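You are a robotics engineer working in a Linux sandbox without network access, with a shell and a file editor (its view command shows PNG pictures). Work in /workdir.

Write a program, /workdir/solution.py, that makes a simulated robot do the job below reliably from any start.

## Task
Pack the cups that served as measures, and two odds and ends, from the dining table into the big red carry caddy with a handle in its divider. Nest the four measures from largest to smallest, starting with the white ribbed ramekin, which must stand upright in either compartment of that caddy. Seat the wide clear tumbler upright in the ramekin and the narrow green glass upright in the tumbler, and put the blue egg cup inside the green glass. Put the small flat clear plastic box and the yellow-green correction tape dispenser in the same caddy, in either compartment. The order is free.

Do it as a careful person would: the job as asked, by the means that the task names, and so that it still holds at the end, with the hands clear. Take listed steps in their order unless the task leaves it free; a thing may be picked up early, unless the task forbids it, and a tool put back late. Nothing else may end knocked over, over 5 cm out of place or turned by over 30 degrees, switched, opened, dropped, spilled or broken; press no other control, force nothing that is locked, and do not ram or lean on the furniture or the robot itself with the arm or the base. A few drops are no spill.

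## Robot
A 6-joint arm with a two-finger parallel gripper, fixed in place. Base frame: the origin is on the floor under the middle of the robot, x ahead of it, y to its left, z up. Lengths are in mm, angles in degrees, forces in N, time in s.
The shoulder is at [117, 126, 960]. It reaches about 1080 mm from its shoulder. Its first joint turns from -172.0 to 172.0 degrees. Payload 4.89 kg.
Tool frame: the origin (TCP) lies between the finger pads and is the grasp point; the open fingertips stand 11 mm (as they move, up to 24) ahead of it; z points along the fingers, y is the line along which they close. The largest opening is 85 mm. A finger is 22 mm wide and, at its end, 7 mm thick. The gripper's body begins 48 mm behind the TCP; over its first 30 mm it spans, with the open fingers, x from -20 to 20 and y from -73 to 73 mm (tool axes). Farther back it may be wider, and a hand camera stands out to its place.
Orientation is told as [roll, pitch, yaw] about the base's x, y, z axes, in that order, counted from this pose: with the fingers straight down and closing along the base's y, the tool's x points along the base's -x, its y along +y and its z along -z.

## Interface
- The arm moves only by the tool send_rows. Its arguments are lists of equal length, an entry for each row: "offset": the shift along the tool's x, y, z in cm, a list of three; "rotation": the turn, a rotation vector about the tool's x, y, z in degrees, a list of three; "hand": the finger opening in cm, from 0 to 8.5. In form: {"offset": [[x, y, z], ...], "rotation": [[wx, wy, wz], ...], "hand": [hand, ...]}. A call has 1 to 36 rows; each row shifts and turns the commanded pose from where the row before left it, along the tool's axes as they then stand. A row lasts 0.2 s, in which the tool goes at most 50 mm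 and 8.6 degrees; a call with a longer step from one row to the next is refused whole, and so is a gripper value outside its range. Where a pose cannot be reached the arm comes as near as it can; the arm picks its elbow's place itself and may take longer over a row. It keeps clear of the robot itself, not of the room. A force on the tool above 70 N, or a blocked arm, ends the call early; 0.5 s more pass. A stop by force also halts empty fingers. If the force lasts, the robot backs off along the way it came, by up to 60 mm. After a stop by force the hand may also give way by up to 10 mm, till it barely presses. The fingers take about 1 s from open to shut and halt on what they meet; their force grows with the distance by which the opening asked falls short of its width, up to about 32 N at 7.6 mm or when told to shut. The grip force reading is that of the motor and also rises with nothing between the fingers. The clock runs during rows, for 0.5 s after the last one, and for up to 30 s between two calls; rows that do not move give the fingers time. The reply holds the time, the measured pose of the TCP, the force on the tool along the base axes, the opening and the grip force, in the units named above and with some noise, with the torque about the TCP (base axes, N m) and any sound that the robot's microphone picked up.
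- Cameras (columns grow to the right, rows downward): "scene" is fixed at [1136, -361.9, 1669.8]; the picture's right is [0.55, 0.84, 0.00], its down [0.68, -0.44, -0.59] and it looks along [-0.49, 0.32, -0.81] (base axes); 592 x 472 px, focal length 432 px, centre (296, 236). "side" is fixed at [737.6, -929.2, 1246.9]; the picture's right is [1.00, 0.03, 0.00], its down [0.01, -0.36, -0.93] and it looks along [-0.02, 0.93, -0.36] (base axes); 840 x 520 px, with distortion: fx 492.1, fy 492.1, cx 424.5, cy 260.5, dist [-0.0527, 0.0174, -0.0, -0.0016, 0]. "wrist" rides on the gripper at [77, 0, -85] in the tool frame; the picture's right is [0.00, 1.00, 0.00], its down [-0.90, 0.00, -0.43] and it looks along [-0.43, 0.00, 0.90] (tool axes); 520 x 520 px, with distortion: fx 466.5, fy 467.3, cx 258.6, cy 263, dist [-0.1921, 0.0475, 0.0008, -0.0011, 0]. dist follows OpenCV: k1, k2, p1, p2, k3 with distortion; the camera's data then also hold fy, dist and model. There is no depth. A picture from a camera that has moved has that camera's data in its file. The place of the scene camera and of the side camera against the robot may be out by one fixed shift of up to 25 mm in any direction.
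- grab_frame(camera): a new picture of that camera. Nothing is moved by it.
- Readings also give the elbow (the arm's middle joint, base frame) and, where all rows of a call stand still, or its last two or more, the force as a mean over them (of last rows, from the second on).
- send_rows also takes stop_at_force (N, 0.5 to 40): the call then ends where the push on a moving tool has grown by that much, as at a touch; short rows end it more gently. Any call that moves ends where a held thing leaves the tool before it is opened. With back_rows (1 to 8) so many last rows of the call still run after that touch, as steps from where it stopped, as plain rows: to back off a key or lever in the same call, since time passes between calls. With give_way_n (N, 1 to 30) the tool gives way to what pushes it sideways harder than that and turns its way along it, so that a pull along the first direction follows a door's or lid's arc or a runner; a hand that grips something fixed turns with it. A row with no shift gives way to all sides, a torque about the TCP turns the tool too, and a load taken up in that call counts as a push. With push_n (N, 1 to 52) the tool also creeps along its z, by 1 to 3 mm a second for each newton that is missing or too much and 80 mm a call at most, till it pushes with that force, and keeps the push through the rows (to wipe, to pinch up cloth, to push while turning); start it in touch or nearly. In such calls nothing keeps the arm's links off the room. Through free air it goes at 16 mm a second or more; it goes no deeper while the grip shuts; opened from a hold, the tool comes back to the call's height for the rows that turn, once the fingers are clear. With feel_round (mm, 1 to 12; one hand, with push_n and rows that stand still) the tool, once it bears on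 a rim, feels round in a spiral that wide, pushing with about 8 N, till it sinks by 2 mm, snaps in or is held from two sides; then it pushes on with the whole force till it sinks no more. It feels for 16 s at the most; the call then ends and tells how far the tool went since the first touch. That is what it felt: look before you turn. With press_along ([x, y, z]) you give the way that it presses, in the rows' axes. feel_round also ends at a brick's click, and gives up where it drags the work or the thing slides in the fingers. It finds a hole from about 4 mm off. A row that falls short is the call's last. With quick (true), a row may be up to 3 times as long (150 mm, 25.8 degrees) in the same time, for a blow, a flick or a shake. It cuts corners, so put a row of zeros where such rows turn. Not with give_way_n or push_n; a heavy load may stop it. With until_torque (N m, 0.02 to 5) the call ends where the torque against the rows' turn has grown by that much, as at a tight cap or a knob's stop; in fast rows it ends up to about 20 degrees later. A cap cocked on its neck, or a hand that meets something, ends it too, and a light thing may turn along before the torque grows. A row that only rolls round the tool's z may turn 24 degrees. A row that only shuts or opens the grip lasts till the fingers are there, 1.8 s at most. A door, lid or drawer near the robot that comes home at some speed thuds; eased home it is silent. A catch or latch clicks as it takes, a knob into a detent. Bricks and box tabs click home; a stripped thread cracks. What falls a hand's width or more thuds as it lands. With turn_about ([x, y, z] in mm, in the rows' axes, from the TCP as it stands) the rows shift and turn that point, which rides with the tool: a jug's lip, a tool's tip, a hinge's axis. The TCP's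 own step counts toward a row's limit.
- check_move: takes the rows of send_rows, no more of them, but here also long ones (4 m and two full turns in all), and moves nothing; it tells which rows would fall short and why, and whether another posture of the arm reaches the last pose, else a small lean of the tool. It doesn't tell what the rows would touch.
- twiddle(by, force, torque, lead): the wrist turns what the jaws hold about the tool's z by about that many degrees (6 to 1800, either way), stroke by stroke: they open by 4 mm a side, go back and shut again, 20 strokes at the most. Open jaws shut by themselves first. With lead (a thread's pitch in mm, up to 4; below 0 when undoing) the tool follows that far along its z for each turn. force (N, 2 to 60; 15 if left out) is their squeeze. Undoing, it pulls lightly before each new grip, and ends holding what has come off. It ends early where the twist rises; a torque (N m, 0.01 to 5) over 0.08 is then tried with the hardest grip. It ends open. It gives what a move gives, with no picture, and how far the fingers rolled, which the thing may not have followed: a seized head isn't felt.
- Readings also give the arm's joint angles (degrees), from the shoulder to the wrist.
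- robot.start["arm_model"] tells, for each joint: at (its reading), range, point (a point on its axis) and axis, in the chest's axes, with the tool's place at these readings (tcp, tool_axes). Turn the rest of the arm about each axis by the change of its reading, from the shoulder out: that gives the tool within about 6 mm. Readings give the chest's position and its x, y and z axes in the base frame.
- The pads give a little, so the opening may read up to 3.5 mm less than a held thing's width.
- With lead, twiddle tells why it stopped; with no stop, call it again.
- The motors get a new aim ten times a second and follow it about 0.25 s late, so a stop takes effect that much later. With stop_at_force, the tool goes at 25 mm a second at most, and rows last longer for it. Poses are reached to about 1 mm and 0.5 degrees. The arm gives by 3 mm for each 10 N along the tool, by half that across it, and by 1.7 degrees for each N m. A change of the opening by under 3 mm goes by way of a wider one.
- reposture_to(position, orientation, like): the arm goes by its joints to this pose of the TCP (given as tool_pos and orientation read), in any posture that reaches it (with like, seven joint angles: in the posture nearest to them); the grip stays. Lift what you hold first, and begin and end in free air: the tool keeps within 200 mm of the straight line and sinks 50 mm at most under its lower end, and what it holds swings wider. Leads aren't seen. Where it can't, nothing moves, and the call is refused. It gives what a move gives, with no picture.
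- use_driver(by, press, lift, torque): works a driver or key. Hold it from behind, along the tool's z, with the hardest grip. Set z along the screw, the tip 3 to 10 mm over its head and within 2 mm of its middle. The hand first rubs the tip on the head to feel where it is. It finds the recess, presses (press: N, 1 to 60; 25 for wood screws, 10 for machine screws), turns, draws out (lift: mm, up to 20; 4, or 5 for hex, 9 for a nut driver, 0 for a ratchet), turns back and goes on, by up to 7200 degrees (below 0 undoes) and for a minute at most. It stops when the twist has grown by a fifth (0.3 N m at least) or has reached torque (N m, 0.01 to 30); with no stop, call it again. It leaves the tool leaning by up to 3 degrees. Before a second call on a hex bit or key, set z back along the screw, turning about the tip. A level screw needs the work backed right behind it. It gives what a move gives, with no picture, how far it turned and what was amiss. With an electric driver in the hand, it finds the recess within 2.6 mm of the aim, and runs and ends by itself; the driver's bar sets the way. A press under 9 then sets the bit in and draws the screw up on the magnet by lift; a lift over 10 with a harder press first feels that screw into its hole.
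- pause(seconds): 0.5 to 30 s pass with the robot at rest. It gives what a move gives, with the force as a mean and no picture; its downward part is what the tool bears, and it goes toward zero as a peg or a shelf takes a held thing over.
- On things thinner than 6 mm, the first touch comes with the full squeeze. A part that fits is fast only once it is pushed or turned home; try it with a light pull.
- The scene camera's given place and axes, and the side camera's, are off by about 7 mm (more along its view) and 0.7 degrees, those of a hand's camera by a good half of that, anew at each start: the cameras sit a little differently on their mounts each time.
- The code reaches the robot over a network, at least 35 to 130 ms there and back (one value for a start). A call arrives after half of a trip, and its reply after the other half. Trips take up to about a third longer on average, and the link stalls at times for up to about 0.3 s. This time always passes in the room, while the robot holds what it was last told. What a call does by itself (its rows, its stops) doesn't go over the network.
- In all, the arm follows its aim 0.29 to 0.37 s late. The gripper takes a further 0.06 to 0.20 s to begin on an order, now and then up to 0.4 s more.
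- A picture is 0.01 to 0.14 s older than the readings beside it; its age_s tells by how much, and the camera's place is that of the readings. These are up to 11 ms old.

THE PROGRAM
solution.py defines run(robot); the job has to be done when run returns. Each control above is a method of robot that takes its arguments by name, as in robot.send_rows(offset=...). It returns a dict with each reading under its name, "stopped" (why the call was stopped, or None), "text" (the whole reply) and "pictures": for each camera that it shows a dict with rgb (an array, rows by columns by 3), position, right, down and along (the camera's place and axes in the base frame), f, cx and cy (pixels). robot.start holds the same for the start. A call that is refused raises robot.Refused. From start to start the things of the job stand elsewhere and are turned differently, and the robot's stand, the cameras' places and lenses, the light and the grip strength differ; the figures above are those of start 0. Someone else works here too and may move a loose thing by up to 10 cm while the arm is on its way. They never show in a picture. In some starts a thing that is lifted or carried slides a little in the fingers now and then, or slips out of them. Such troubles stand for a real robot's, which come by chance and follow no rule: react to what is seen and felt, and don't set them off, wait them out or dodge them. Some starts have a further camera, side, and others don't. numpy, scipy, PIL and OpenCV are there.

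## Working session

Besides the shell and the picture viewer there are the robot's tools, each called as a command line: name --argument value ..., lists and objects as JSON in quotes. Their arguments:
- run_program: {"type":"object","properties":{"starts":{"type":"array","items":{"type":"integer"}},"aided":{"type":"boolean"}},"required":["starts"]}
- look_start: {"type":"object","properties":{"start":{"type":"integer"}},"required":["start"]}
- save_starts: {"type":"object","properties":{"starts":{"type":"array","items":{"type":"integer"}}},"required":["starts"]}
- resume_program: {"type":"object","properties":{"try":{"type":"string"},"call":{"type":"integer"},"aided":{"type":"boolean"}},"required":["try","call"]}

Start 0 reads:
time_s: 0.0
tool_pos: [487.0, -46.1, 1263.0]
orientation: [0.0, 0.0, 0.0]
wrist_force: [-0.5, 0.4, 0.1]
wrist_torque: [-0.02, -0.05, -0.01]
gripper_width: 84.9
finger_force: 0.0
joint angles: [-24.3, -8.6, 0.0, 80.0, 71.4, 90.0, -24.3]
elbow: [6.2, 31.4, 1378.7]
chest position: [-0.0, 0.0, 959.9]
chest axes: [[1.0, 0.0, 0.0], [0.0, 1.0, 0.0], [0.0, 0.0, 1.0]]
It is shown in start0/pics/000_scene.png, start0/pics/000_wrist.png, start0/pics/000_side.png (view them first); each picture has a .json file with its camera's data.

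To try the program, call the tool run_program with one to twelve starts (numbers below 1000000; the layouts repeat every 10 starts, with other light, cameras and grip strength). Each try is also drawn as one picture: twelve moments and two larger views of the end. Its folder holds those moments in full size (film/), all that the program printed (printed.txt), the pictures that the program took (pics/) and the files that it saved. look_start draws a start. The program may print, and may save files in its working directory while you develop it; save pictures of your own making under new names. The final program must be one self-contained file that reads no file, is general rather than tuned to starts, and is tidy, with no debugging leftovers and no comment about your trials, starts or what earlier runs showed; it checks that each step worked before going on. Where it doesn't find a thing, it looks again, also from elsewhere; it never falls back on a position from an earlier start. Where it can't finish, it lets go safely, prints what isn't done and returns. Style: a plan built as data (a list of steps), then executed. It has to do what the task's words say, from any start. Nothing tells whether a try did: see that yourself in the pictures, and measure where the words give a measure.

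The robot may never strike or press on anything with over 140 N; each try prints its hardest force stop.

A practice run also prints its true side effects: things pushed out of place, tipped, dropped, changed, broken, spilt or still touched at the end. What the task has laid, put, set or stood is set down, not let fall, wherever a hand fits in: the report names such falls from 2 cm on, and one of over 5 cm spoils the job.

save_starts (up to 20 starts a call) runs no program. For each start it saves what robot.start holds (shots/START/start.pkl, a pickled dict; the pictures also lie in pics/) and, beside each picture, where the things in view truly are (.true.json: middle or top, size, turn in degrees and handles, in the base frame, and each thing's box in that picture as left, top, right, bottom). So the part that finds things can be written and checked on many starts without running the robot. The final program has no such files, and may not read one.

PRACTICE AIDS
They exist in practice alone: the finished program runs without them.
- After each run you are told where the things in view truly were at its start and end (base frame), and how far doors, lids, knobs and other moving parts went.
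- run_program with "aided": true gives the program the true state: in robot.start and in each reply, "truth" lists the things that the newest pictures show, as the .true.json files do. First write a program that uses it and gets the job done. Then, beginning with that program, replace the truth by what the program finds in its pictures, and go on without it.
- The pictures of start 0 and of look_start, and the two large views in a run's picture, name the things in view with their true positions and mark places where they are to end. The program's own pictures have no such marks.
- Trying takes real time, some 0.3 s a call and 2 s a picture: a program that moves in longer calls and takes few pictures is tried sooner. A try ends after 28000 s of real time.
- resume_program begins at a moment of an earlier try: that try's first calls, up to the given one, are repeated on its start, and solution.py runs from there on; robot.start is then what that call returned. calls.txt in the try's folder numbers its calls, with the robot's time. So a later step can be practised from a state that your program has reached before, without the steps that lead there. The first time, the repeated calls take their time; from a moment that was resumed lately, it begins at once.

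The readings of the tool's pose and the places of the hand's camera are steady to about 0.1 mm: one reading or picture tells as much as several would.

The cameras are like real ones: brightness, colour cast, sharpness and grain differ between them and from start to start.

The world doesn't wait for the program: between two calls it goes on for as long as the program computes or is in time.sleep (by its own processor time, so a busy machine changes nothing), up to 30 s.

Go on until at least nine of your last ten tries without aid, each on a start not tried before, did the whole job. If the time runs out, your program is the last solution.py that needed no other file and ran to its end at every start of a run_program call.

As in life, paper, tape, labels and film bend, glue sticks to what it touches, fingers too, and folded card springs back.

```bash
cd /workdir; ls -laR . | head -50; cat start0/pics/*.json; nproc; free -g; python3 -c "import cv2, scipy, numpy; print(cv2.__version__, scipy.__version__, numpy.__version__)"; pip list 2>/dev/null
```

```text
.:
total 16
drwxr-xr-x  4 agent agent 4096 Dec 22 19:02 .
drwxr-xr-x 22 root  root  4096 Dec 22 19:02 ..
drwxr-xr-x  2 agent agent 4096 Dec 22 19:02 pics
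drwxr-xr-x  3 agent agent 4096 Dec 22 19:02 start0

./pics:
total 8
drwxr-xr-x 2 agent agent 4096 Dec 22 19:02 .
drwxr-xr-x 4 agent agent 4096 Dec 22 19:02 ..

./start0:
total 12
drwxr-xr-x 3 agent agent 4096 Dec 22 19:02 .
drwxr-xr-x 4 agent agent 4096 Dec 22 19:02 ..
drwxr-xr-x 2 agent agent 4096 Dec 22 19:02 pics

./start0/pics:
total 1404
drwxr-xr-x 2 agent agent   4096 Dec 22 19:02 .
drwxr-xr-x 3 agent agent   4096 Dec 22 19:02 ..
-rw-r--r-- 1 agent agent    196 Jan  1  1970 000_scene.json
-rw-r--r-- 1 agent agent 462829 Jan  1  1970 000_scene.png
-rw-r--r-- 1 agent agent    273 Jan  1  1970 000_side.json
-rw-r--r-- 1 agent agent 602563 Jan  1  1970 000_side.png
-rw-r--r-- 1 agent agent    270 Jan  1  1970 000_wrist.json
-rw-r--r-- 1 agent agent 344636 Jan  1  1970 000_wrist.png
{"position": [1136.0, -361.9, 1669.8], "right": [0.5459, 0.8378, 0.0], "down": [0.679, -0.4424, -0.5859], "along": [-0.4909, 0.3199, -0.8104], "f": 431.6, "cx": 296.0, "cy": 236.0, "age_s": 0.107}{"position": [737.6, -929.2, 1246.9], "right": [0.9997, 0.0256, 0.0], "down": [0.0093, -0.3645, -0.9311], "along": [-0.0238, 0.9308, -0.3646], "f": 492.1, "cx": 424.5, "cy": 260.5, "fy": 492.1, "dist": [-0.0527, 0.0174, -0.0, -0.0016, 0], "model": "radial", "age_s": 0.116}{"position": [409.9, -46.0, 1347.4], "right": [-0.0007, 1.0, -0.0003], "down": [0.9025, 0.0008, 0.4308], "along": [0.4308, 0.0, -0.9025], "f": 466.5, "cx": 258.6, "cy": 263.0, "fy": 467.3, "dist": [-0.1921, 0.0475, 0.0008, -0.0011, 0], "model": "radial", "age_s": 0.102}2
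               total        used        free      shared  buff/cache   available
Mem:               3           0           3           0           0           3
Swap:              0           0           0
4.12.0 1.16.1 2.3.5
```

View /workdir/start0/pics/000_scene.png

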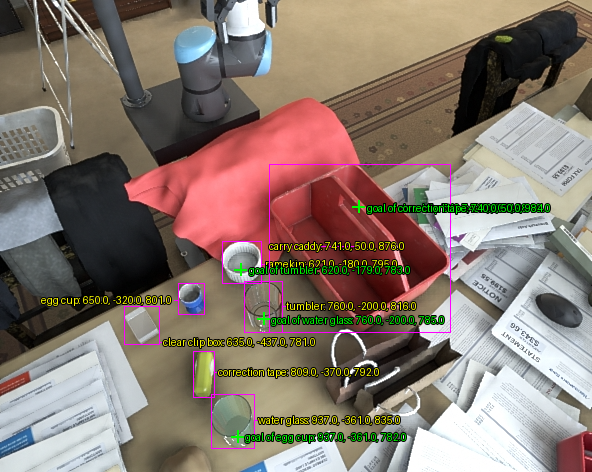

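View /workdir/start0/pics/000_wrist.png

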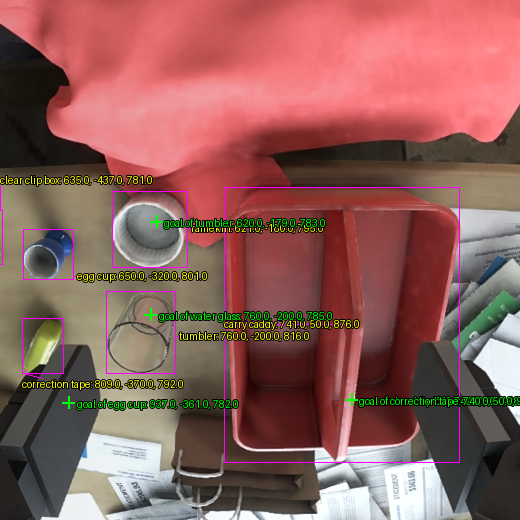

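View /workdir/start0/pics/000_side.png

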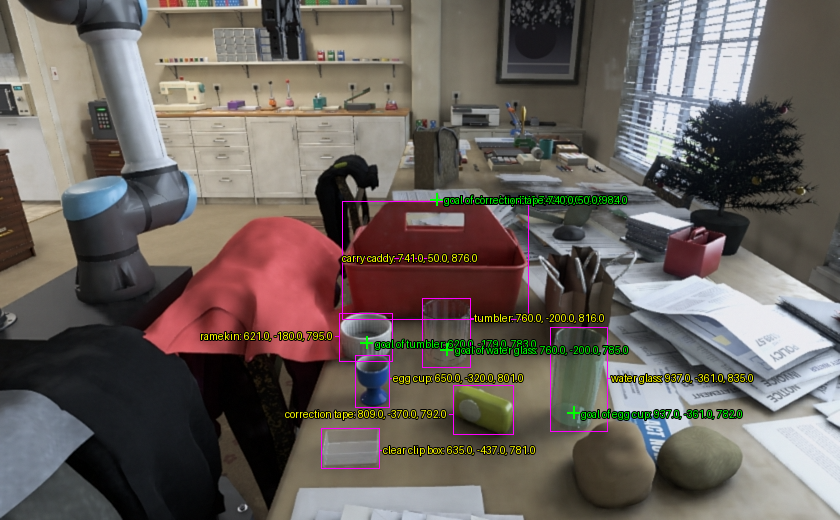

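save_starts --starts '[0,1,2,3,4,5,6,7,8,9,10,11,12,13,14,15,16,17,18,19]'

```text
shots/0: start.pkl, pics/000_scene.true.json, pics/000_wrist.true.json, pics/000_side.true.json
shots/1: start.pkl, pics/000_scene.true.json, pics/000_wrist.true.json, pics/000_side.true.json
shots/2: start.pkl, pics/000_scene.true.json, pics/000_wrist.true.json, pics/000_side.true.json
shots/3: start.pkl, pics/000_scene.true.json, pics/000_wrist.true.json, pics/000_side.true.json
shots/4: start.pkl, pics/000_scene.true.json, pics/000_wrist.true.json, pics/000_side.true.json
shots/5: start.pkl, pics/000_scene.true.json, pics/000_wrist.true.json, pics/000_side.true.json
shots/6: start.pkl, pics/000_scene.true.json, pics/000_wrist.true.json, pics/000_side.true.json
shots/7: start.pkl, pics/000_scene.true.json, pics/000_wrist.true.json, pics/000_side.true.json
shots/8: start.pkl, pics/000_scene.true.json, pics/000_wrist.true.json, pics/000_side.true.json
shots/9: start.pkl, pics/000_scene.true.json, pics/000_wrist.true.json, pics/000_side.true.json
shots/10: start.pkl, pics/000_scene.true.json, pics/000_wrist.true.json, pics/000_side.true.json
shots/11: start.pkl, pics/000_scene.true.json, pics/000_wrist.true.json, pics/000_side.true.json
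shots/12: start.pkl, pics/000_scene.true.json, pics/000_wrist.true.json, pics/000_side.true.json
shots/13: start.pkl, pics/000_scene.true.json, pics/000_wrist.true.json, pics/000_side.true.json
shots/14: start.pkl, pics/000_scene.true.json, pics/000_wrist.true.json, pics/000_side.true.json
shots/15: start.pkl, pics/000_scene.true.json, pics/000_wrist.true.json, pics/000_side.true.json
shots/16: start.pkl, pics/000_scene.true.json, pics/000_wrist.true.json, pics/000_side.true.json
shots/17: start.pkl, pics/000_scene.true.json, pics/000_wrist.true.json, pics/000_side.true.json
shots/18: start.pkl, pics/000_scene.true.json, pics/000_wrist.true.json, pics/000_side.true.json
shots/19: start.pkl, pics/000_scene.true.json, pics/000_wrist.true.json, pics/000_side.true.json
```

```bash
cd /workdir; ls shots/0 shots/0/pics shots/1/pics; cat shots/0/pics/000_scene.true.json; echo; python3 -c "
import pickle
d=pickle.load(open('shots/0/start.pkl','rb'))
for k,v in d.items():
    if k=='pictures':
        for c,p in v.items(): print(c,{a:(b if a!='rgb' else b.shape) for a,b in p.items()})
    else: print(k,v)
"; python3 --version; python3 -m pip list 2>/dev/null | head -50; which gcc g++ cc
```

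```text
shots/0:
pics
start.pkl

shots/0/pics:
000_scene.json
000_scene.png
000_scene.true.json
000_side.json
000_side.png
000_side.true.json
000_wrist.json
000_wrist.png
000_wrist.true.json

shots/1/pics:
000_scene.json
000_scene.png
000_scene.true.json
000_side.json
000_side.png
000_side.true.json
000_wrist.json
000_wrist.png
000_wrist.true.json
{"time_s": 0.0, "things": [{"name": "ramekin", "centre": [621.0, -180.0, 795.0], "size": [90.0, 88.0, 46.0], "yaw": 179.0, "tilt": 2, "foot_top_z": [769.0, 820.0], "box": [222, 241, 261, 283]}, {"name": "carry caddy", "centre": [741.0, 50.0, 876.0], "size": [360.0, 260.0, 210.0], "yaw": 0.0, "tilt": 0, "foot_top_z": [770.0, 981.0], "handles": [[741.0, 50.0, 969.0]], "box": [269, 164, 450, 332]}, {"name": "tumbler", "centre": [760.0, -200.0, 816.0], "size": [80.0, 78.0, 92.0], "yaw": 180.0, "tilt": 0, "foot_top_z": [770.0, 862.0], "box": [244, 281, 282, 332]}, {"name": "water glass", "centre": [937.0, -361.0, 835.0], "size": [68.0, 66.0, 130.0], "yaw": 154.0, "tilt": 0, "foot_top_z": [770.0, 900.0], "box": [211, 394, 254, 448]}, {"name": "egg cup", "centre": [650.0, -320.0, 801.0], "size": [50.0, 50.0, 62.0], "yaw": 180.0, "tilt": 0, "foot_top_z": [770.0, 832.0], "box": [178, 283, 204, 314]}, {"name": "clear clip box", "centre": [635.0, -437.0, 781.0], "size": [70.0, 45.0, 22.0], "yaw": -175.0, "tilt": 0, "foot_top_z": [770.0, 792.0], "box": [124, 306, 159, 344]}, {"name": "correction tape", "centre": [809.0, -370.0, 792.0], "size": [85.0, 30.0, 45.0], "yaw": -32.0, "tilt": 0, "foot_top_z": [770.0, 815.0], "box": [193, 351, 214, 397]}]}
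stopped None
text time_s: 0.0
tool_pos: [487.0, -46.1, 1263.0]
orientation: [0.0, 0.0, 0.0]
wrist_force: [-0.5, 0.4, 0.1]
wrist_torque: [-0.02, -0.05, -0.01]
gripper_width: 84.9
finger_force: 0.0
joint angles: [-24.3, -8.6, 0.0, 80.0, 71.4, 90.0, -24.3]
elbow: [6.2, 31.4, 1378.7]
chest position: [-0.0, 0.0, 959.9]
chest axes: [[1.0, 0.0, 0.0], [0.0, 1.0, 0.0], [0.0, 0.0, 1.0]]
time_s 0.0
tool_pos [487.0, -46.1, 1263.0]
orientation [0.0, 0.0, 0.0]
wrist_force [-0.5, 0.4, 0.1]
wrist_torque [-0.02, -0.05, -0.01]
gripper_width 84.9
finger_force 0.0
joint angles [-24.3, -8.6, 0.0, 80.0, 71.4, 90.0, -24.3]
elbow [6.2, 31.4, 1378.7]
chest position [-0.0, 0.0, 959.9]
chest axes [[1.0, 0.0, 0.0], [0.0, 1.0, 0.0], [0.0, 0.0, 1.0]]
scene {'position': array([1136. , -361.9, 1669.8]), 'right': array([0.5459, 0.8378, 0.    ]), 'down': array([ 0.679 , -0.4424, -0.5859]), 'along': array([-0.4909,  0.3199, -0.8104]), 'f': 431.6, 'cx': 296.0, 'cy': 236.0, 'age_s': 0.107, 'rgb': (472, 592, 3)}
wrist {'position': array([ 409.9,  -46. , 1347.4]), 'right': array([-7.e-04,  1.e+00, -3.e-04]), 'down': array([9.025e-01, 8.000e-04, 4.308e-01]), 'along': array([ 0.4308,  0.    , -0.9025]), 'f': 466.5, 'cx': 258.6, 'cy': 263.0, 'fy': 467.3, 'dist': array([-0.1921,  0.0475,  0.0008, -0.0011,  0.    ]), 'model': 'radial', 'age_s': 0.102, 'rgb': (520, 520, 3)}
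side {'position': array([ 737.6, -929.2, 1246.9]), 'right': array([0.9997, 0.0256, 0.    ]), 'down': array([ 0.0093, -0.3645, -0.9311]), 'along': array([-0.0238,  0.9308, -0.3646]), 'f': 492.1, 'cx': 424.5, 'cy': 260.5, 'fy': 492.1, 'dist': array([-0.0527,  0.0174, -0.    , -0.0016,  0.    ]), 'model': 'radial', 'age_s': 0.116, 'rgb': (520, 840, 3)}
arm_model {'at': [-24.3, -8.58, 0.0, 80.0, 71.42, 90.0, -24.31], 'range': [[-170.0, 170.0], [-95.0, 112.0], [0.0, 0.0], [2.0, 164.0], [-66.0, 273.0], [-170.0, 170.0], [-175.0, 175.0]], 'point': [[60.0, 0.0, 0.0], [116.8, 125.8, 0.0], [116.8, 125.8, 0.0], [5.1, 32.5, 420.2], [343.7, -120.5, 545.2], [396.0, -4.7, 545.2], [487.1, -45.9, 445.2]], 'axis': [[0.0, 0.0, 1.0], [0.4116, 0.9114, 0.0], [0.0, 0.0, 0.0], [0.4116, 0.9114, 0.0], [-0.4116, -0.9114, 0.0], [-0.9114, 0.4116, -0.0001], [0.0001, 0.0, -1.0]], 'slides': [False, False, False, False, False, False, False], 'tcp': [487.1, -45.9, 303.1], 'tool_axes': [[-1.0, 0.0, -0.0001], [0.0, 1.0, 0.0], [0.0001, 0.0, -1.0]]}
Python 3.13.15which: no gcc in (/usr/local/sbin:/usr/local/bin:/usr/sbin:/usr/bin:/sbin:/bin)
which: no g++ in (/usr/local/sbin:/usr/local/bin:/usr/sbin:/usr/bin:/sbin:/bin)
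which: no cc in (/usr/local/sbin:/usr/local/bin:/usr/sbin:/usr/bin:/sbin:/bin)
```

```bash
cd /workdir; cat > show_truth.py <<'E'
import json,glob,pickle,sys,os
import numpy as np
for s in map(int,sys.argv[1:]):
    d=pickle.load(open(f'shots/{s}/start.pkl','rb'))
    th={}
    for f in glob.glob(f'shots/{s}/pics/*.true.json'):
        for t in json.load(open(f))['things']:
            th.setdefault(t['name'],t).setdefault('in',[]).append(f.split('_')[-1][:2])
    print('==',s,d['tool_pos'],d['orientation'],list(d['pictures']),d['chest position'],d['joint angles'])
    for c,p in d['pictures'].items(): print('   cam',c,p['position'],p['along'],p['f'],p['rgb'].shape,p.get('dist'))
    for n,t in sorted(th.items()): print('  ',n,t['centre'],t['size'],t['yaw'],t['tilt'],t['foot_top_z'],t['in'])
E
python3 show_truth.py 0 1 2 3 4 5 6 7 8 9 10 11 12
```

```text
== 0 [487.0, -46.1, 1263.0] [0.0, 0.0, 0.0] ['scene', 'wrist', 'side'] [-0.0, 0.0, 959.9] [-24.3, -8.6, 0.0, 80.0, 71.4, 90.0, -24.3]
   cam scene [1136.  -361.9 1669.8] [-0.4909  0.3199 -0.8104] 431.6 (472, 592, 3) None
   cam wrist [ 409.9  -46.  1347.4] [ 0.4308  0.     -0.9025] 466.5 (520, 520, 3) [-0.1921  0.0475  0.0008 -0.0011  0.    ]
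   cam side [ 737.6 -929.2 1246.9] [-0.0238  0.9308 -0.3646] 492.1 (520, 840, 3) [-0.0527  0.0174 -0.     -0.0016  0.    ]
   carry caddy [741.0, 50.0, 876.0] [360.0, 260.0, 210.0] 0.0 0 [770.0, 981.0] ['wr', 'si', 'sc']
   clear clip box [635.0, -437.0, 781.0] [70.0, 45.0, 22.0] -175.0 0 [770.0, 792.0] ['wr', 'si', 'sc']
   correction tape [809.0, -370.0, 792.0] [85.0, 30.0, 45.0] -32.0 0 [770.0, 815.0] ['wr', 'si', 'sc']
   egg cup [650.0, -320.0, 801.0] [50.0, 50.0, 62.0] 180.0 0 [770.0, 832.0] ['wr', 'si', 'sc']
   ramekin [621.0, -180.0, 795.0] [90.0, 88.0, 46.0] 179.0 2 [769.0, 820.0] ['wr', 'si', 'sc']
   tumbler [760.0, -200.0, 816.0] [80.0, 78.0, 92.0] 180.0 0 [770.0, 862.0] ['wr', 'si', 'sc']
   water glass [937.0, -361.0, 835.0] [68.0, 66.0, 130.0] 154.0 0 [770.0, 900.0] ['wr', 'si', 'sc']
== 1 [438.5, 181.0, 1253.3] [0.1, 0.0, 0.0] ['scene', 'wrist', 'side'] [-0.1, -0.0, 960.1] [6.9, -10.4, 0.0, 83.0, 72.6, 89.9, 6.9]
   cam scene [1012.6 -551.1 1642.5] [-0.3576  0.5924 -0.7219] 452.8 (472, 592, 3) None
   cam wrist [ 361.8  180.9 1337.7] [ 4.293e-01 -1.000e-04 -9.032e-01] 466.5 (520, 520, 3) [-0.1921  0.0475  0.0008 -0.0011  0.    ]
   cam side [ 146.8 -734.  1184.6] [ 0.5914  0.7582 -0.2746] 542.9 (520, 840, 3) [-0.0527  0.0174 -0.     -0.0016  0.    ]
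   carry caddy [741.0, 100.0, 876.0] [360.0, 260.0, 210.0] 0.0 0 [770.0, 981.0] ['wr', 'si', 'sc']
   clear clip box [635.0, -388.0, 781.0] [70.0, 45.0, 22.0] -175.0 0 [770.0, 792.0] ['wr', 'si', 'sc']
   correction tape [831.0, -253.0, 792.0] [85.0, 30.0, 45.0] -78.0 0 [770.0, 815.0] ['wr', 'si', 'sc']
   egg cup [650.0, -270.0, 801.0] [50.0, 50.0, 62.0] 180.0 0 [770.0, 832.0] ['wr', 'si', 'sc']
   ramekin [621.0, -130.0, 795.0] [90.0, 88.0, 46.0] 179.0 2 [769.0, 820.0] ['wr', 'si', 'sc']
   tumbler [760.0, -150.0, 816.0] [80.0, 78.0, 92.0] 180.0 0 [770.0, 862.0] ['wr', 'si', 'sc']
   water glass [922.0, -257.0, 835.0] [68.0, 66.0, 130.0] 138.0 0 [770.0, 900.0] ['wr', 'si', 'sc']
== 2 [341.3, -307.2, 1240.2] [0.0, 0.0, 0.0] ['scene', 'wrist', 'side'] [0.1, 0.1, 959.9] [-66.3, -11.3, 0.0, 85.7, 74.4, 90.0, -66.3]
   cam scene [1159.2 -414.4 1637.8] [-0.5384  0.3253 -0.7774] 455.2 (472, 592, 3) None
   cam wrist [ 264.4 -306.9 1324.4] [ 0.43    0.001  -0.9028] 466.5 (520, 520, 3) [-0.1921  0.0475  0.0008 -0.0011  0.    ]
   cam side [ 808.3 -951.7 1310.2] [-0.1837  0.8752 -0.4475] 525.9 (520, 840, 3) [-0.0527  0.0174 -0.     -0.0016  0.    ]
   carry caddy [741.0, 0.0, 876.0] [360.0, 260.0, 210.0] 0.0 0 [770.0, 981.0] ['wr', 'si', 'sc']
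   clear clip box [635.0, -487.0, 781.0] [70.0, 45.0, 22.0] -175.0 0 [770.0, 792.0] ['wr', 'si', 'sc']
   correction tape [844.0, -372.0, 792.0] [85.0, 30.0, 45.0] -18.0 0 [770.0, 815.0] ['wr', 'si', 'sc']
   egg cup [650.0, -370.0, 801.0] [50.0, 50.0, 62.0] 180.0 0 [770.0, 832.0] ['wr', 'si', 'sc']
   ramekin [621.0, -230.0, 795.0] [90.0, 88.0, 46.0] 179.0 2 [769.0, 820.0] ['wr', 'si', 'sc']
   tumbler [760.0, -250.0, 816.0] [80.0, 78.0, 92.0] 180.0 0 [770.0, 862.0] ['wr', 'si', 'sc']
   water glass [952.0, -325.0, 835.0] [68.0, 66.0, 130.0] 0.0 0 [770.0, 900.0] ['wr', 'si', 'sc']
== 3 [194.9, -432.7, 1202.2] [0.0, 0.0, 0.0] ['scene', 'wrist', 'side'] [-0.1, 0.1, 960.0] [-89.9, -7.3, 0.0, 88.1, 80.8, 90.0, -89.9]
   cam scene [-204.4 -661.4 1504.7] [ 0.7205  0.0729 -0.6896] 552.7 (472, 592, 3) None
   cam wrist [ 117.7 -432.6 1286.7] [ 0.4305 -0.0015 -0.9026] 466.5 (520, 520, 3) [-0.1921  0.0475  0.0008 -0.0011  0.    ]
   cam side [  168.4 -1325.8  1203. ] [ 0.3515  0.8863 -0.3017] 554.3 (520, 840, 3) [-0.0527  0.0174 -0.     -0.0016  0.    ]
   carry caddy [630.0, -488.0, 876.0] [360.0, 260.0, 210.0] -45.0 0 [770.0, 981.0] ['wr', 'si', 'sc']
   clear clip box [210.0, -758.0, 781.0] [70.0, 45.0, 22.0] 140.0 0 [770.0, 792.0] ['wr', 'si', 'sc']Traceback (most recent call last):
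  File "/workdir/show_truth.py", line 11, in <module>
    for n,t in sorted(th.items()): print('  ',n,t['centre'],t['size'],t['yaw'],t['tilt'],t['foot_top_z'],t['in'])
                                                            ~^^^^^^^^
KeyError: 'size'
```

```bash
cd /workdir; mkdir -p v; python3 -c "
import pickle,cv2,numpy as np
for cam in ['scene','wrist']:
  for k,ss in enumerate([range(0,6),range(6,12)]):
    ims=[]
    for s in ss:
        d=pickle.load(open(f'shots/{s}/start.pkl','rb'))
        im=d['pictures'][cam]['rgb'][:,:,::-1].copy()
        im=cv2.resize(im,(592,472) if cam=='scene' else (520,520))
        cv2.putText(im,str(s),(5,25),0,0.9,(0,255,255),2)
        ims.append(im)
    cv2.imwrite(f'v/{cam}{k}.png',np.vstack([np.hstack(ims[:3]),np.hstack(ims[3:])]))
"
```

```text
(no output)
```

```bash
cd /workdir; sed -i "s/print('  ',n,t\['centre'\].*/print('  ',n,*[v for k,v in t.items() if k not in ('name','box','handles')])/" show_truth.py; python3 show_truth.py 3 4 5 6 7 8 9 10 11 12 13 | grep -v 'cam wrist'
```

```text
== 3 [194.9, -432.7, 1202.2] [0.0, 0.0, 0.0] ['scene', 'wrist', 'side'] [-0.1, 0.1, 960.0] [-89.9, -7.3, 0.0, 88.1, 80.8, 90.0, -89.9]
   cam scene [-204.4 -661.4 1504.7] [ 0.7205  0.0729 -0.6896] 552.7 (472, 592, 3) None
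   cam side [  168.4 -1325.8  1203. ] [ 0.3515  0.8863 -0.3017] 554.3 (520, 840, 3) [-0.0527  0.0174 -0.     -0.0016  0.    ]
   carry caddy [630.0, -488.0, 876.0] [360.0, 260.0, 210.0] -45.0 0 [770.0, 981.0] ['wr', 'si', 'sc']
   clear clip box [210.0, -758.0, 781.0] [70.0, 45.0, 22.0] 140.0 0 [770.0, 792.0] ['wr', 'si', 'sc']
   coral t-shirt [314.0, -279.0, 806.0] [[47.0, -437.0, 852.0], [429.0, -557.0, 771.0], [610.0, -170.0, 783.0], [311.0, -8.0, 682.0]] 910.0 [[576.0, -107.0, 705.0], [405.0, -10.0, 627.0], [83.0, -358.0, 614.0], [429.0, -557.0, 771.0]] 0.56 [152.0, -481.0, 822.0] ['wr', 'si', 'sc']
   correction tape [493.0, -892.0, 792.0] [85.0, 30.0, 45.0] 3.0 0 [770.0, 815.0] ['wr', 'si', 'sc']
   egg cup [304.0, -686.0, 801.0] [50.0, 50.0, 62.0] 135.0 0 [770.0, 832.0] ['wr', 'si', 'sc']
   ramekin [382.0, -566.0, 795.0] [90.0, 88.0, 46.0] 134.0 2 [769.0, 820.0] ['wr', 'si', 'sc']
   tumbler [467.0, -679.0, 816.0] [80.0, 78.0, 92.0] 135.0 0 [770.0, 862.0] ['wr', 'si', 'sc']
   water glass [431.0, -792.0, 835.0] [68.0, 66.0, 130.0] 105.0 0 [770.0, 900.0] ['wr', 'si', 'sc']
== 4 [367.0, -126.4, 1285.9] [0.0, 0.0, 0.0] ['scene', 'wrist', 'side'] [0.1, 0.2, 960.0] [-46.1, -20.6, 0.0, 84.9, 64.3, 90.0, -46.1]
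   cam scene [1185.1 -224.5 1709.9] [-0.5698  0.2431 -0.785 ] 450.1 (472, 592, 3) None
   cam side [ 578.3 -918.5 1256.4] [ 0.1445  0.9146 -0.3776] 553.7 (520, 840, 3) [-0.0527  0.0174 -0.     -0.0016  0.    ]
   carry caddy [791.0, 100.0, 876.0] [360.0, 260.0, 210.0] 0.0 0 [770.0, 981.0] ['wr', 'si', 'sc']
   clear clip box [685.0, -388.0, 781.0] [70.0, 45.0, 22.0] -175.0 0 [770.0, 792.0] ['wr', 'si', 'sc']
   correction tape [837.0, -365.0, 792.0] [85.0, 30.0, 45.0] -57.0 0 [770.0, 815.0] ['wr', 'si', 'sc']
   egg cup [700.0, -270.0, 801.0] [50.0, 50.0, 62.0] 180.0 0 [770.0, 832.0] ['wr', 'si', 'sc']
   ramekin [671.0, -130.0, 795.0] [90.0, 88.0, 46.0] 179.0 2 [769.0, 820.0] ['wr', 'si', 'sc']
   tumbler [810.0, -150.0, 816.0] [80.0, 78.0, 92.0] 180.0 0 [770.0, 862.0] ['wr', 'si', 'sc']
   water glass [914.0, -257.0, 835.0] [68.0, 66.0, 130.0] -38.0 0 [770.0, 900.0] ['wr', 'si', 'sc']
== 5 [258.2, -424.1, 1237.4] [0.0, 0.0, 0.0] ['scene', 'wrist', 'side'] [0.1, 0.2, 960.0] [-81.6, -4.3, 0.0, 80.1, 75.9, 90.0, -81.5]
   cam scene [1231.4 -441.  1681.4] [-0.5523  0.2787 -0.7857] 410.9 (472, 592, 3) None
   cam side [  724.7 -1071.   1283.9] [-0.1237  0.9156 -0.3826] 580.1 (520, 840, 3) [-0.0527  0.0174 -0.     -0.0016  0.    ]
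   carry caddy [791.0, 0.0, 876.0] [360.0, 260.0, 210.0] 0.0 0 [770.0, 981.0] ['wr', 'si', 'sc']
   clear clip box [685.0, -488.0, 781.0] [70.0, 45.0, 22.0] -175.0 0 [770.0, 792.0] ['wr', 'si', 'sc']
   correction tape [993.0, -431.0, 792.0] [85.0, 30.0, 45.0] -33.0 0 [770.0, 815.0] ['wr', 'si', 'sc']
   egg cup [700.0, -370.0, 801.0] [50.0, 50.0, 62.0] 180.0 0 [770.0, 832.0] ['wr', 'si', 'sc']
   gym towel [283.0, -639.0, 871.0] [[165.0, -732.0, 824.0], [411.0, -731.0, 894.0], [400.0, -550.0, 849.0], [216.0, -554.0, 810.0]] 927.0 [[411.0, -731.0, 894.0], [400.0, -550.0, 849.0], [209.0, -562.0, 773.0], [165.0, -732.0, 824.0]] 0.72 ['wr', 'si', 'sc']
   ramekin [671.0, -230.0, 795.0] [90.0, 88.0, 46.0] 179.0 2 [769.0, 820.0] ['wr', 'si', 'sc']
   tumbler [810.0, -250.0, 816.0] [80.0, 78.0, 92.0] 180.0 0 [770.0, 862.0] ['wr', 'si', 'sc']
   water glass [881.0, -380.0, 835.0] [68.0, 66.0, 130.0] -126.0 0 [770.0, 900.0] ['wr', 'si', 'sc']
== 6 [534.9, -168.3, 1210.9] [0.0, -0.1, -0.1] ['scene', 'wrist', 'side'] [0.1, 0.1, 960.2] [-34.9, -0.1, 0.0, 80.2, 80.2, 90.0, -34.9]
   cam scene [1110.1 -504.4 1603.7] [-0.4286  0.4324 -0.7933] 507.6 (472, 592, 3) None
   cam side [ 341.6 -868.5 1236.2] [ 0.408   0.8342 -0.3709] 524.6 (520, 840, 3) [-0.0527  0.0174 -0.     -0.0016  0.    ]
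   carry caddy [741.0, 50.0, 876.0] [360.0, 260.0, 210.0] 0.0 0 [770.0, 981.0] ['wr', 'si', 'sc']
   clear clip box [635.0, -438.0, 781.0] [70.0, 45.0, 22.0] -175.0 0 [770.0, 792.0] ['wr', 'si', 'sc']
   correction tape [915.0, -361.0, 792.0] [85.0, 30.0, 45.0] 117.0 0 [770.0, 815.0] ['wr', 'si', 'sc']
   egg cup [650.0, -320.0, 801.0] [50.0, 50.0, 62.0] 180.0 0 [770.0, 832.0] ['wr', 'si', 'sc']
   ramekin [621.0, -180.0, 795.0] [90.0, 88.0, 46.0] 179.0 2 [769.0, 820.0] ['wr', 'si', 'sc']
   tumbler [760.0, -200.0, 816.0] [80.0, 78.0, 92.0] 180.0 0 [770.0, 862.0] ['wr', 'si', 'sc']
   water glass [815.0, -417.0, 835.0] [68.0, 66.0, 130.0] 118.0 0 [770.0, 900.0] ['wr', 'si', 'sc']
== 7 [459.6, 171.0, 1197.4] [0.0, 0.0, 0.0] ['scene', 'wrist', 'side'] [0.1, 0.1, 960.0] [5.2, -10.0, 0.0, 91.1, 81.1, 90.0, 5.2]
   cam scene [ 962.8 -586.8 1601.1] [-0.3005  0.6138 -0.7301] 464.6 (472, 592, 3) None
   cam side [-188.7 -874.7 1246.7] [ 0.7082  0.6639 -0.2402] 663.9 (520, 840, 3) [-0.0527  0.0174 -0.     -0.0016  0.    ]
   carry caddy [741.0, 100.0, 876.0] [360.0, 260.0, 210.0] 0.0 0 [770.0, 981.0] ['wr', 'si', 'sc']
   clear clip box [635.0, -387.0, 781.0] [70.0, 45.0, 22.0] -175.0 0 [770.0, 792.0] ['wr', 'si', 'sc']
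   coral t-shirt [370.0, 24.0, 806.0] [[293.0, -276.0, 852.0], [647.0, -91.0, 771.0], [502.0, 311.0, 783.0], [175.0, 214.0, 682.0]] 910.0 [[433.0, 331.0, 705.0], [243.0, 279.0, 627.0], [261.0, -195.0, 614.0], [647.0, -91.0, 771.0]] 0.56 [397.0, -233.0, 822.0] ['wr', 'si', 'sc']
   correction tape [810.0, -330.0, 792.0] [85.0, 30.0, 45.0] 27.0 0 [770.0, 815.0] ['wr', 'si', 'sc']
   egg cup [650.0, -270.0, 801.0] [50.0, 50.0, 62.0] 180.0 0 [770.0, 832.0] ['wr', 'si', 'sc']
   ramekin [621.0, -130.0, 795.0] [90.0, 88.0, 46.0] 179.0 2 [769.0, 820.0] ['wr', 'si', 'sc']
   tumbler [760.0, -150.0, 816.0] [80.0, 78.0, 92.0] 180.0 0 [770.0, 862.0] ['wr', 'si', 'sc']
   water glass [911.0, -285.0, 835.0] [68.0, 66.0, 130.0] -88.0 0 [770.0, 900.0] ['wr', 'si', 'sc']
== 8 [375.2, 98.9, 1299.2] [0.0, 0.0, -0.1] ['scene', 'wrist', 'side'] [0.1, 0.0, 960.0] [-6.5, -20.0, 0.0, 82.3, 62.4, 90.0, -6.5]
   cam scene [1124.3 -491.7 1717.6] [-0.4746  0.4565 -0.7526] 417.5 (472, 592, 3) None
   cam side [  77.9 -763.3 1218.8] [ 0.6315  0.7269 -0.2699] 521.3 (520, 840, 3) [-0.0527  0.0174 -0.     -0.0016  0.    ]
   carry caddy [741.0, 50.0, 876.0] [360.0, 260.0, 210.0] 0.0 0 [770.0, 981.0] ['wr', 'si', 'sc']
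   clear clip box [635.0, -438.0, 781.0] [70.0, 45.0, 22.0] -175.0 0 [770.0, 792.0] ['wr', 'si', 'sc']
   correction tape [832.0, -401.0, 792.0] [85.0, 30.0, 45.0] 16.0 0 [770.0, 815.0] ['wr', 'si', 'sc']
   egg cup [650.0, -320.0, 801.0] [50.0, 50.0, 62.0] 180.0 0 [770.0, 832.0] ['wr', 'si', 'sc']
   ramekin [621.0, -180.0, 795.0] [90.0, 88.0, 46.0] 179.0 2 [769.0, 820.0] ['wr', 'si', 'sc']
   tumbler [760.0, -200.0, 816.0] [80.0, 78.0, 92.0] 180.0 0 [770.0, 862.0] ['wr', 'si', 'sc']
   water glass [938.0, -267.0, 835.0] [68.0, 66.0, 130.0] 63.0 0 [770.0, 900.0] ['wr', 'si', 'sc']
== 9 [449.0, -151.3, 1277.8] [0.0, 0.0, 0.0] ['scene', 'wrist', 'side'] [-0.0, -0.1, 959.9] [-40.0, -9.5, 0.0, 78.5, 68.9, 90.0, -40.0]
   cam scene [1002.6 -601.3 1589.5] [-0.3462  0.5974 -0.7233] 507.8 (472, 592, 3) None
   cam side [ -13.6 -507.9 1200.6] [ 0.838   0.4883 -0.2436] 515.5 (520, 840, 3) [-0.0527  0.0174 -0.     -0.0016  0.    ]
   carry caddy [741.0, 100.0, 876.0] [360.0, 260.0, 210.0] 0.0 0 [770.0, 981.0] ['wr', 'si', 'sc']
   clear clip box [635.0, -388.0, 781.0] [70.0, 45.0, 22.0] -175.0 0 [770.0, 792.0] ['wr', 'si', 'sc']
   correction tape [805.0, -284.0, 792.0] [85.0, 30.0, 45.0] 108.0 0 [770.0, 815.0] ['wr', 'si', 'sc']
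   egg cup [650.0, -270.0, 801.0] [50.0, 50.0, 62.0] 180.0 0 [770.0, 832.0] ['wr', 'si', 'sc']
   ramekin [621.0, -130.0, 795.0] [90.0, 88.0, 46.0] 179.0 2 [769.0, 820.0] ['wr', 'si', 'sc']
   tumbler [760.0, -150.0, 816.0] [80.0, 78.0, 92.0] 180.0 0 [770.0, 862.0] ['wr', 'si', 'sc']
   water glass [930.0, -283.0, 835.0] [68.0, 66.0, 130.0] 126.0 0 [770.0, 900.0] ['wr', 'si', 'sc']
== 10 [466.8, -82.7, 1274.7] [0.0, 0.0, 0.0] ['scene', 'wrist', 'side'] [-0.0, -0.2, 960.0] [-30.3, -10.0, 0.0, 79.4, 69.4, 90.0, -30.3]
   cam scene [1165.5 -451.5 1619.5] [-0.5188  0.4103 -0.75  ] 428.8 (472, 592, 3) None
   cam side [ 322.9 -868.2 1179.4] [ 0.4509  0.8423 -0.2953] 522.6 (520, 840, 3) [-0.0527  0.0174 -0.     -0.0016  0.    ]
   carry caddy [741.0, 50.0, 876.0] [360.0, 260.0, 210.0] 0.0 0 [770.0, 981.0] ['wr', 'si', 'sc']
   clear clip box [635.0, -438.0, 781.0] [70.0, 45.0, 22.0] -175.0 0 [770.0, 792.0] ['wr', 'si', 'sc']
   correction tape [809.0, -370.0, 792.0] [85.0, 30.0, 45.0] -32.0 0 [770.0, 815.0] ['wr', 'si', 'sc']
   egg cup [650.0, -320.0, 801.0] [50.0, 50.0, 62.0] 180.0 0 [770.0, 832.0] ['wr', 'si', 'sc']
   ramekin [621.0, -180.0, 795.0] [90.0, 88.0, 46.0] 179.0 2 [769.0, 820.0] ['wr', 'si', 'sc']
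   tumbler [760.0, -200.0, 816.0] [80.0, 78.0, 92.0] 180.0 0 [770.0, 862.0] ['wr', 'si', 'sc']
   water glass [937.0, -361.0, 835.0] [68.0, 66.0, 130.0] 154.0 0 [770.0, 900.0] ['wr', 'si', 'sc']
== 11 [510.8, -230.9, 1198.0] [0.0, 0.0, 0.0] ['scene', 'wrist', 'side'] [-0.2, -0.1, 960.0] [-42.5, 0.0, 0.0, 81.9, 81.9, 90.0, -42.5]
   cam scene [1021.7 -558.4 1588.3] [-0.3432  0.531  -0.7748] 644.1 (472, 592, 3) None
   cam side [  90.9 -627.7 1233.9] [ 0.6933  0.6327 -0.3451] 552.8 (520, 840, 3) [-0.0527  0.0174 -0.     -0.0016  0.    ]
   carry caddy [741.0, 100.0, 876.0] [360.0, 260.0, 210.0] 0.0 0 [770.0, 981.0] ['wr', 'si', 'sc']
   clear clip box [635.0, -387.0, 781.0] [70.0, 45.0, 22.0] -175.0 0 [770.0, 792.0] ['wr', 'si', 'sc']
   correction tape [831.0, -253.0, 792.0] [85.0, 30.0, 45.0] -78.0 0 [770.0, 815.0] ['wr', 'si', 'sc']
   egg cup [650.0, -270.0, 801.0] [50.0, 50.0, 62.0] 180.0 0 [770.0, 832.0] ['wr', 'si', 'sc']
   ramekin [621.0, -130.0, 795.0] [90.0, 88.0, 46.0] 179.0 2 [769.0, 820.0] ['wr', 'si', 'sc']
   tumbler [760.0, -150.0, 816.0] [80.0, 78.0, 92.0] 180.0 0 [770.0, 862.0] ['wr', 'si', 'sc']
   water glass [922.0, -257.0, 835.0] [68.0, 66.0, 130.0] 138.0 0 [770.0, 900.0] ['wr', 'si', 'sc']
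== 12 [444.4, 54.3, 1240.8] [0.0, 0.0, 0.0] ['scene', 'wrist', 'side'] [0.0, -0.1, 960.0] [-12.2, -15.1, 0.0, 88.5, 73.3, 90.0, -12.2]
   cam scene [1263.8 -301.7 1596.9] [-0.6712  0.207  -0.7118] 449.7 (472, 592, 3) None
   cam side [ 147.5 -804.1 1169.8] [ 0.6071  0.7469 -0.2713] 538.0 (520, 840, 3) [-0.0527  0.0174 -0.     -0.0016  0.    ]
   carry caddy [741.0, 0.0, 876.0] [360.0, 260.0, 210.0] 0.0 0 [770.0, 981.0] ['wr', 'si', 'sc']
   clear clip box [635.0, -487.0, 781.0] [70.0, 45.0, 22.0] -175.0 0 [770.0, 792.0] ['wr', 'si', 'sc']
   correction tape [844.0, -372.0, 792.0] [85.0, 30.0, 45.0] -18.0 0 [770.0, 815.0] ['wr', 'si', 'sc']
   egg cup [650.0, -370.0, 801.0] [50.0, 50.0, 62.0] 180.0 0 [770.0, 832.0] ['wr', 'si', 'sc']
   ramekin [621.0, -230.0, 795.0] [90.0, 88.0, 46.0] 179.0 2 [769.0, 820.0] ['wr', 'si', 'sc']
   tumbler [760.0, -250.0, 816.0] [80.0, 78.0, 92.0] 180.0 0 [770.0, 862.0] ['wr', 'si', 'sc']
   water glass [952.0, -325.0, 835.0] [68.0, 66.0, 130.0] 0.0 0 [770.0, 900.0] ['wr', 'si', 'sc']
== 13 [477.9, -292.9, 1205.0] [0.0, 0.0, 0.0] ['scene', 'wrist', 'side'] [-0.2, -0.0, 959.9] [-50.2, 0.7, 0.0, 80.2, 80.9, 90.0, -50.2]
   cam scene [1073.7 -710.3 1523. ] [-0.7077  0.1339 -0.6938] 525.0 (472, 592, 3) None
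   cam side [-653.3 -563.  1417.8] [ 0.917  -0.0174 -0.3984] 663.9 (520, 840, 3) [-0.0527  0.0174 -0.     -0.0016  0.    ]
   carry caddy [630.0, -488.0, 876.0] [360.0, 260.0, 210.0] -45.0 0 [770.0, 981.0] ['wr', 'si', 'sc']
   clear clip box [210.0, -758.0, 781.0] [70.0, 45.0, 22.0] 140.0 0 [770.0, 792.0] ['wr', 'si', 'sc']
   coral t-shirt [314.0, -279.0, 806.0] [[47.0, -437.0, 852.0], [429.0, -557.0, 771.0], [610.0, -170.0, 783.0], [311.0, -8.0, 682.0]] 910.0 [[576.0, -107.0, 705.0], [405.0, -10.0, 627.0], [83.0, -358.0, 614.0], [429.0, -557.0, 771.0]] 0.56 [152.0, -481.0, 822.0] ['wr', 'si', 'sc']
   correction tape [493.0, -892.0, 792.0] [85.0, 30.0, 45.0] 3.0 0 [770.0, 815.0] ['wr', 'si', 'sc']
   egg cup [304.0, -686.0, 801.0] [50.0, 50.0, 62.0] 135.0 0 [770.0, 832.0] ['wr', 'si', 'sc']
   ramekin [382.0, -566.0, 795.0] [90.0, 88.0, 46.0] 134.0 2 [769.0, 820.0] ['wr', 'si', 'sc']
   tumbler [467.0, -679.0, 816.0] [80.0, 78.0, 92.0] 135.0 0 [770.0, 862.0] ['wr', 'si', 'sc']
   water glass [431.0, -792.0, 835.0] [68.0, 66.0, 130.0] 105.0 0 [770.0, 900.0] ['wr', 'si', 'sc']
```

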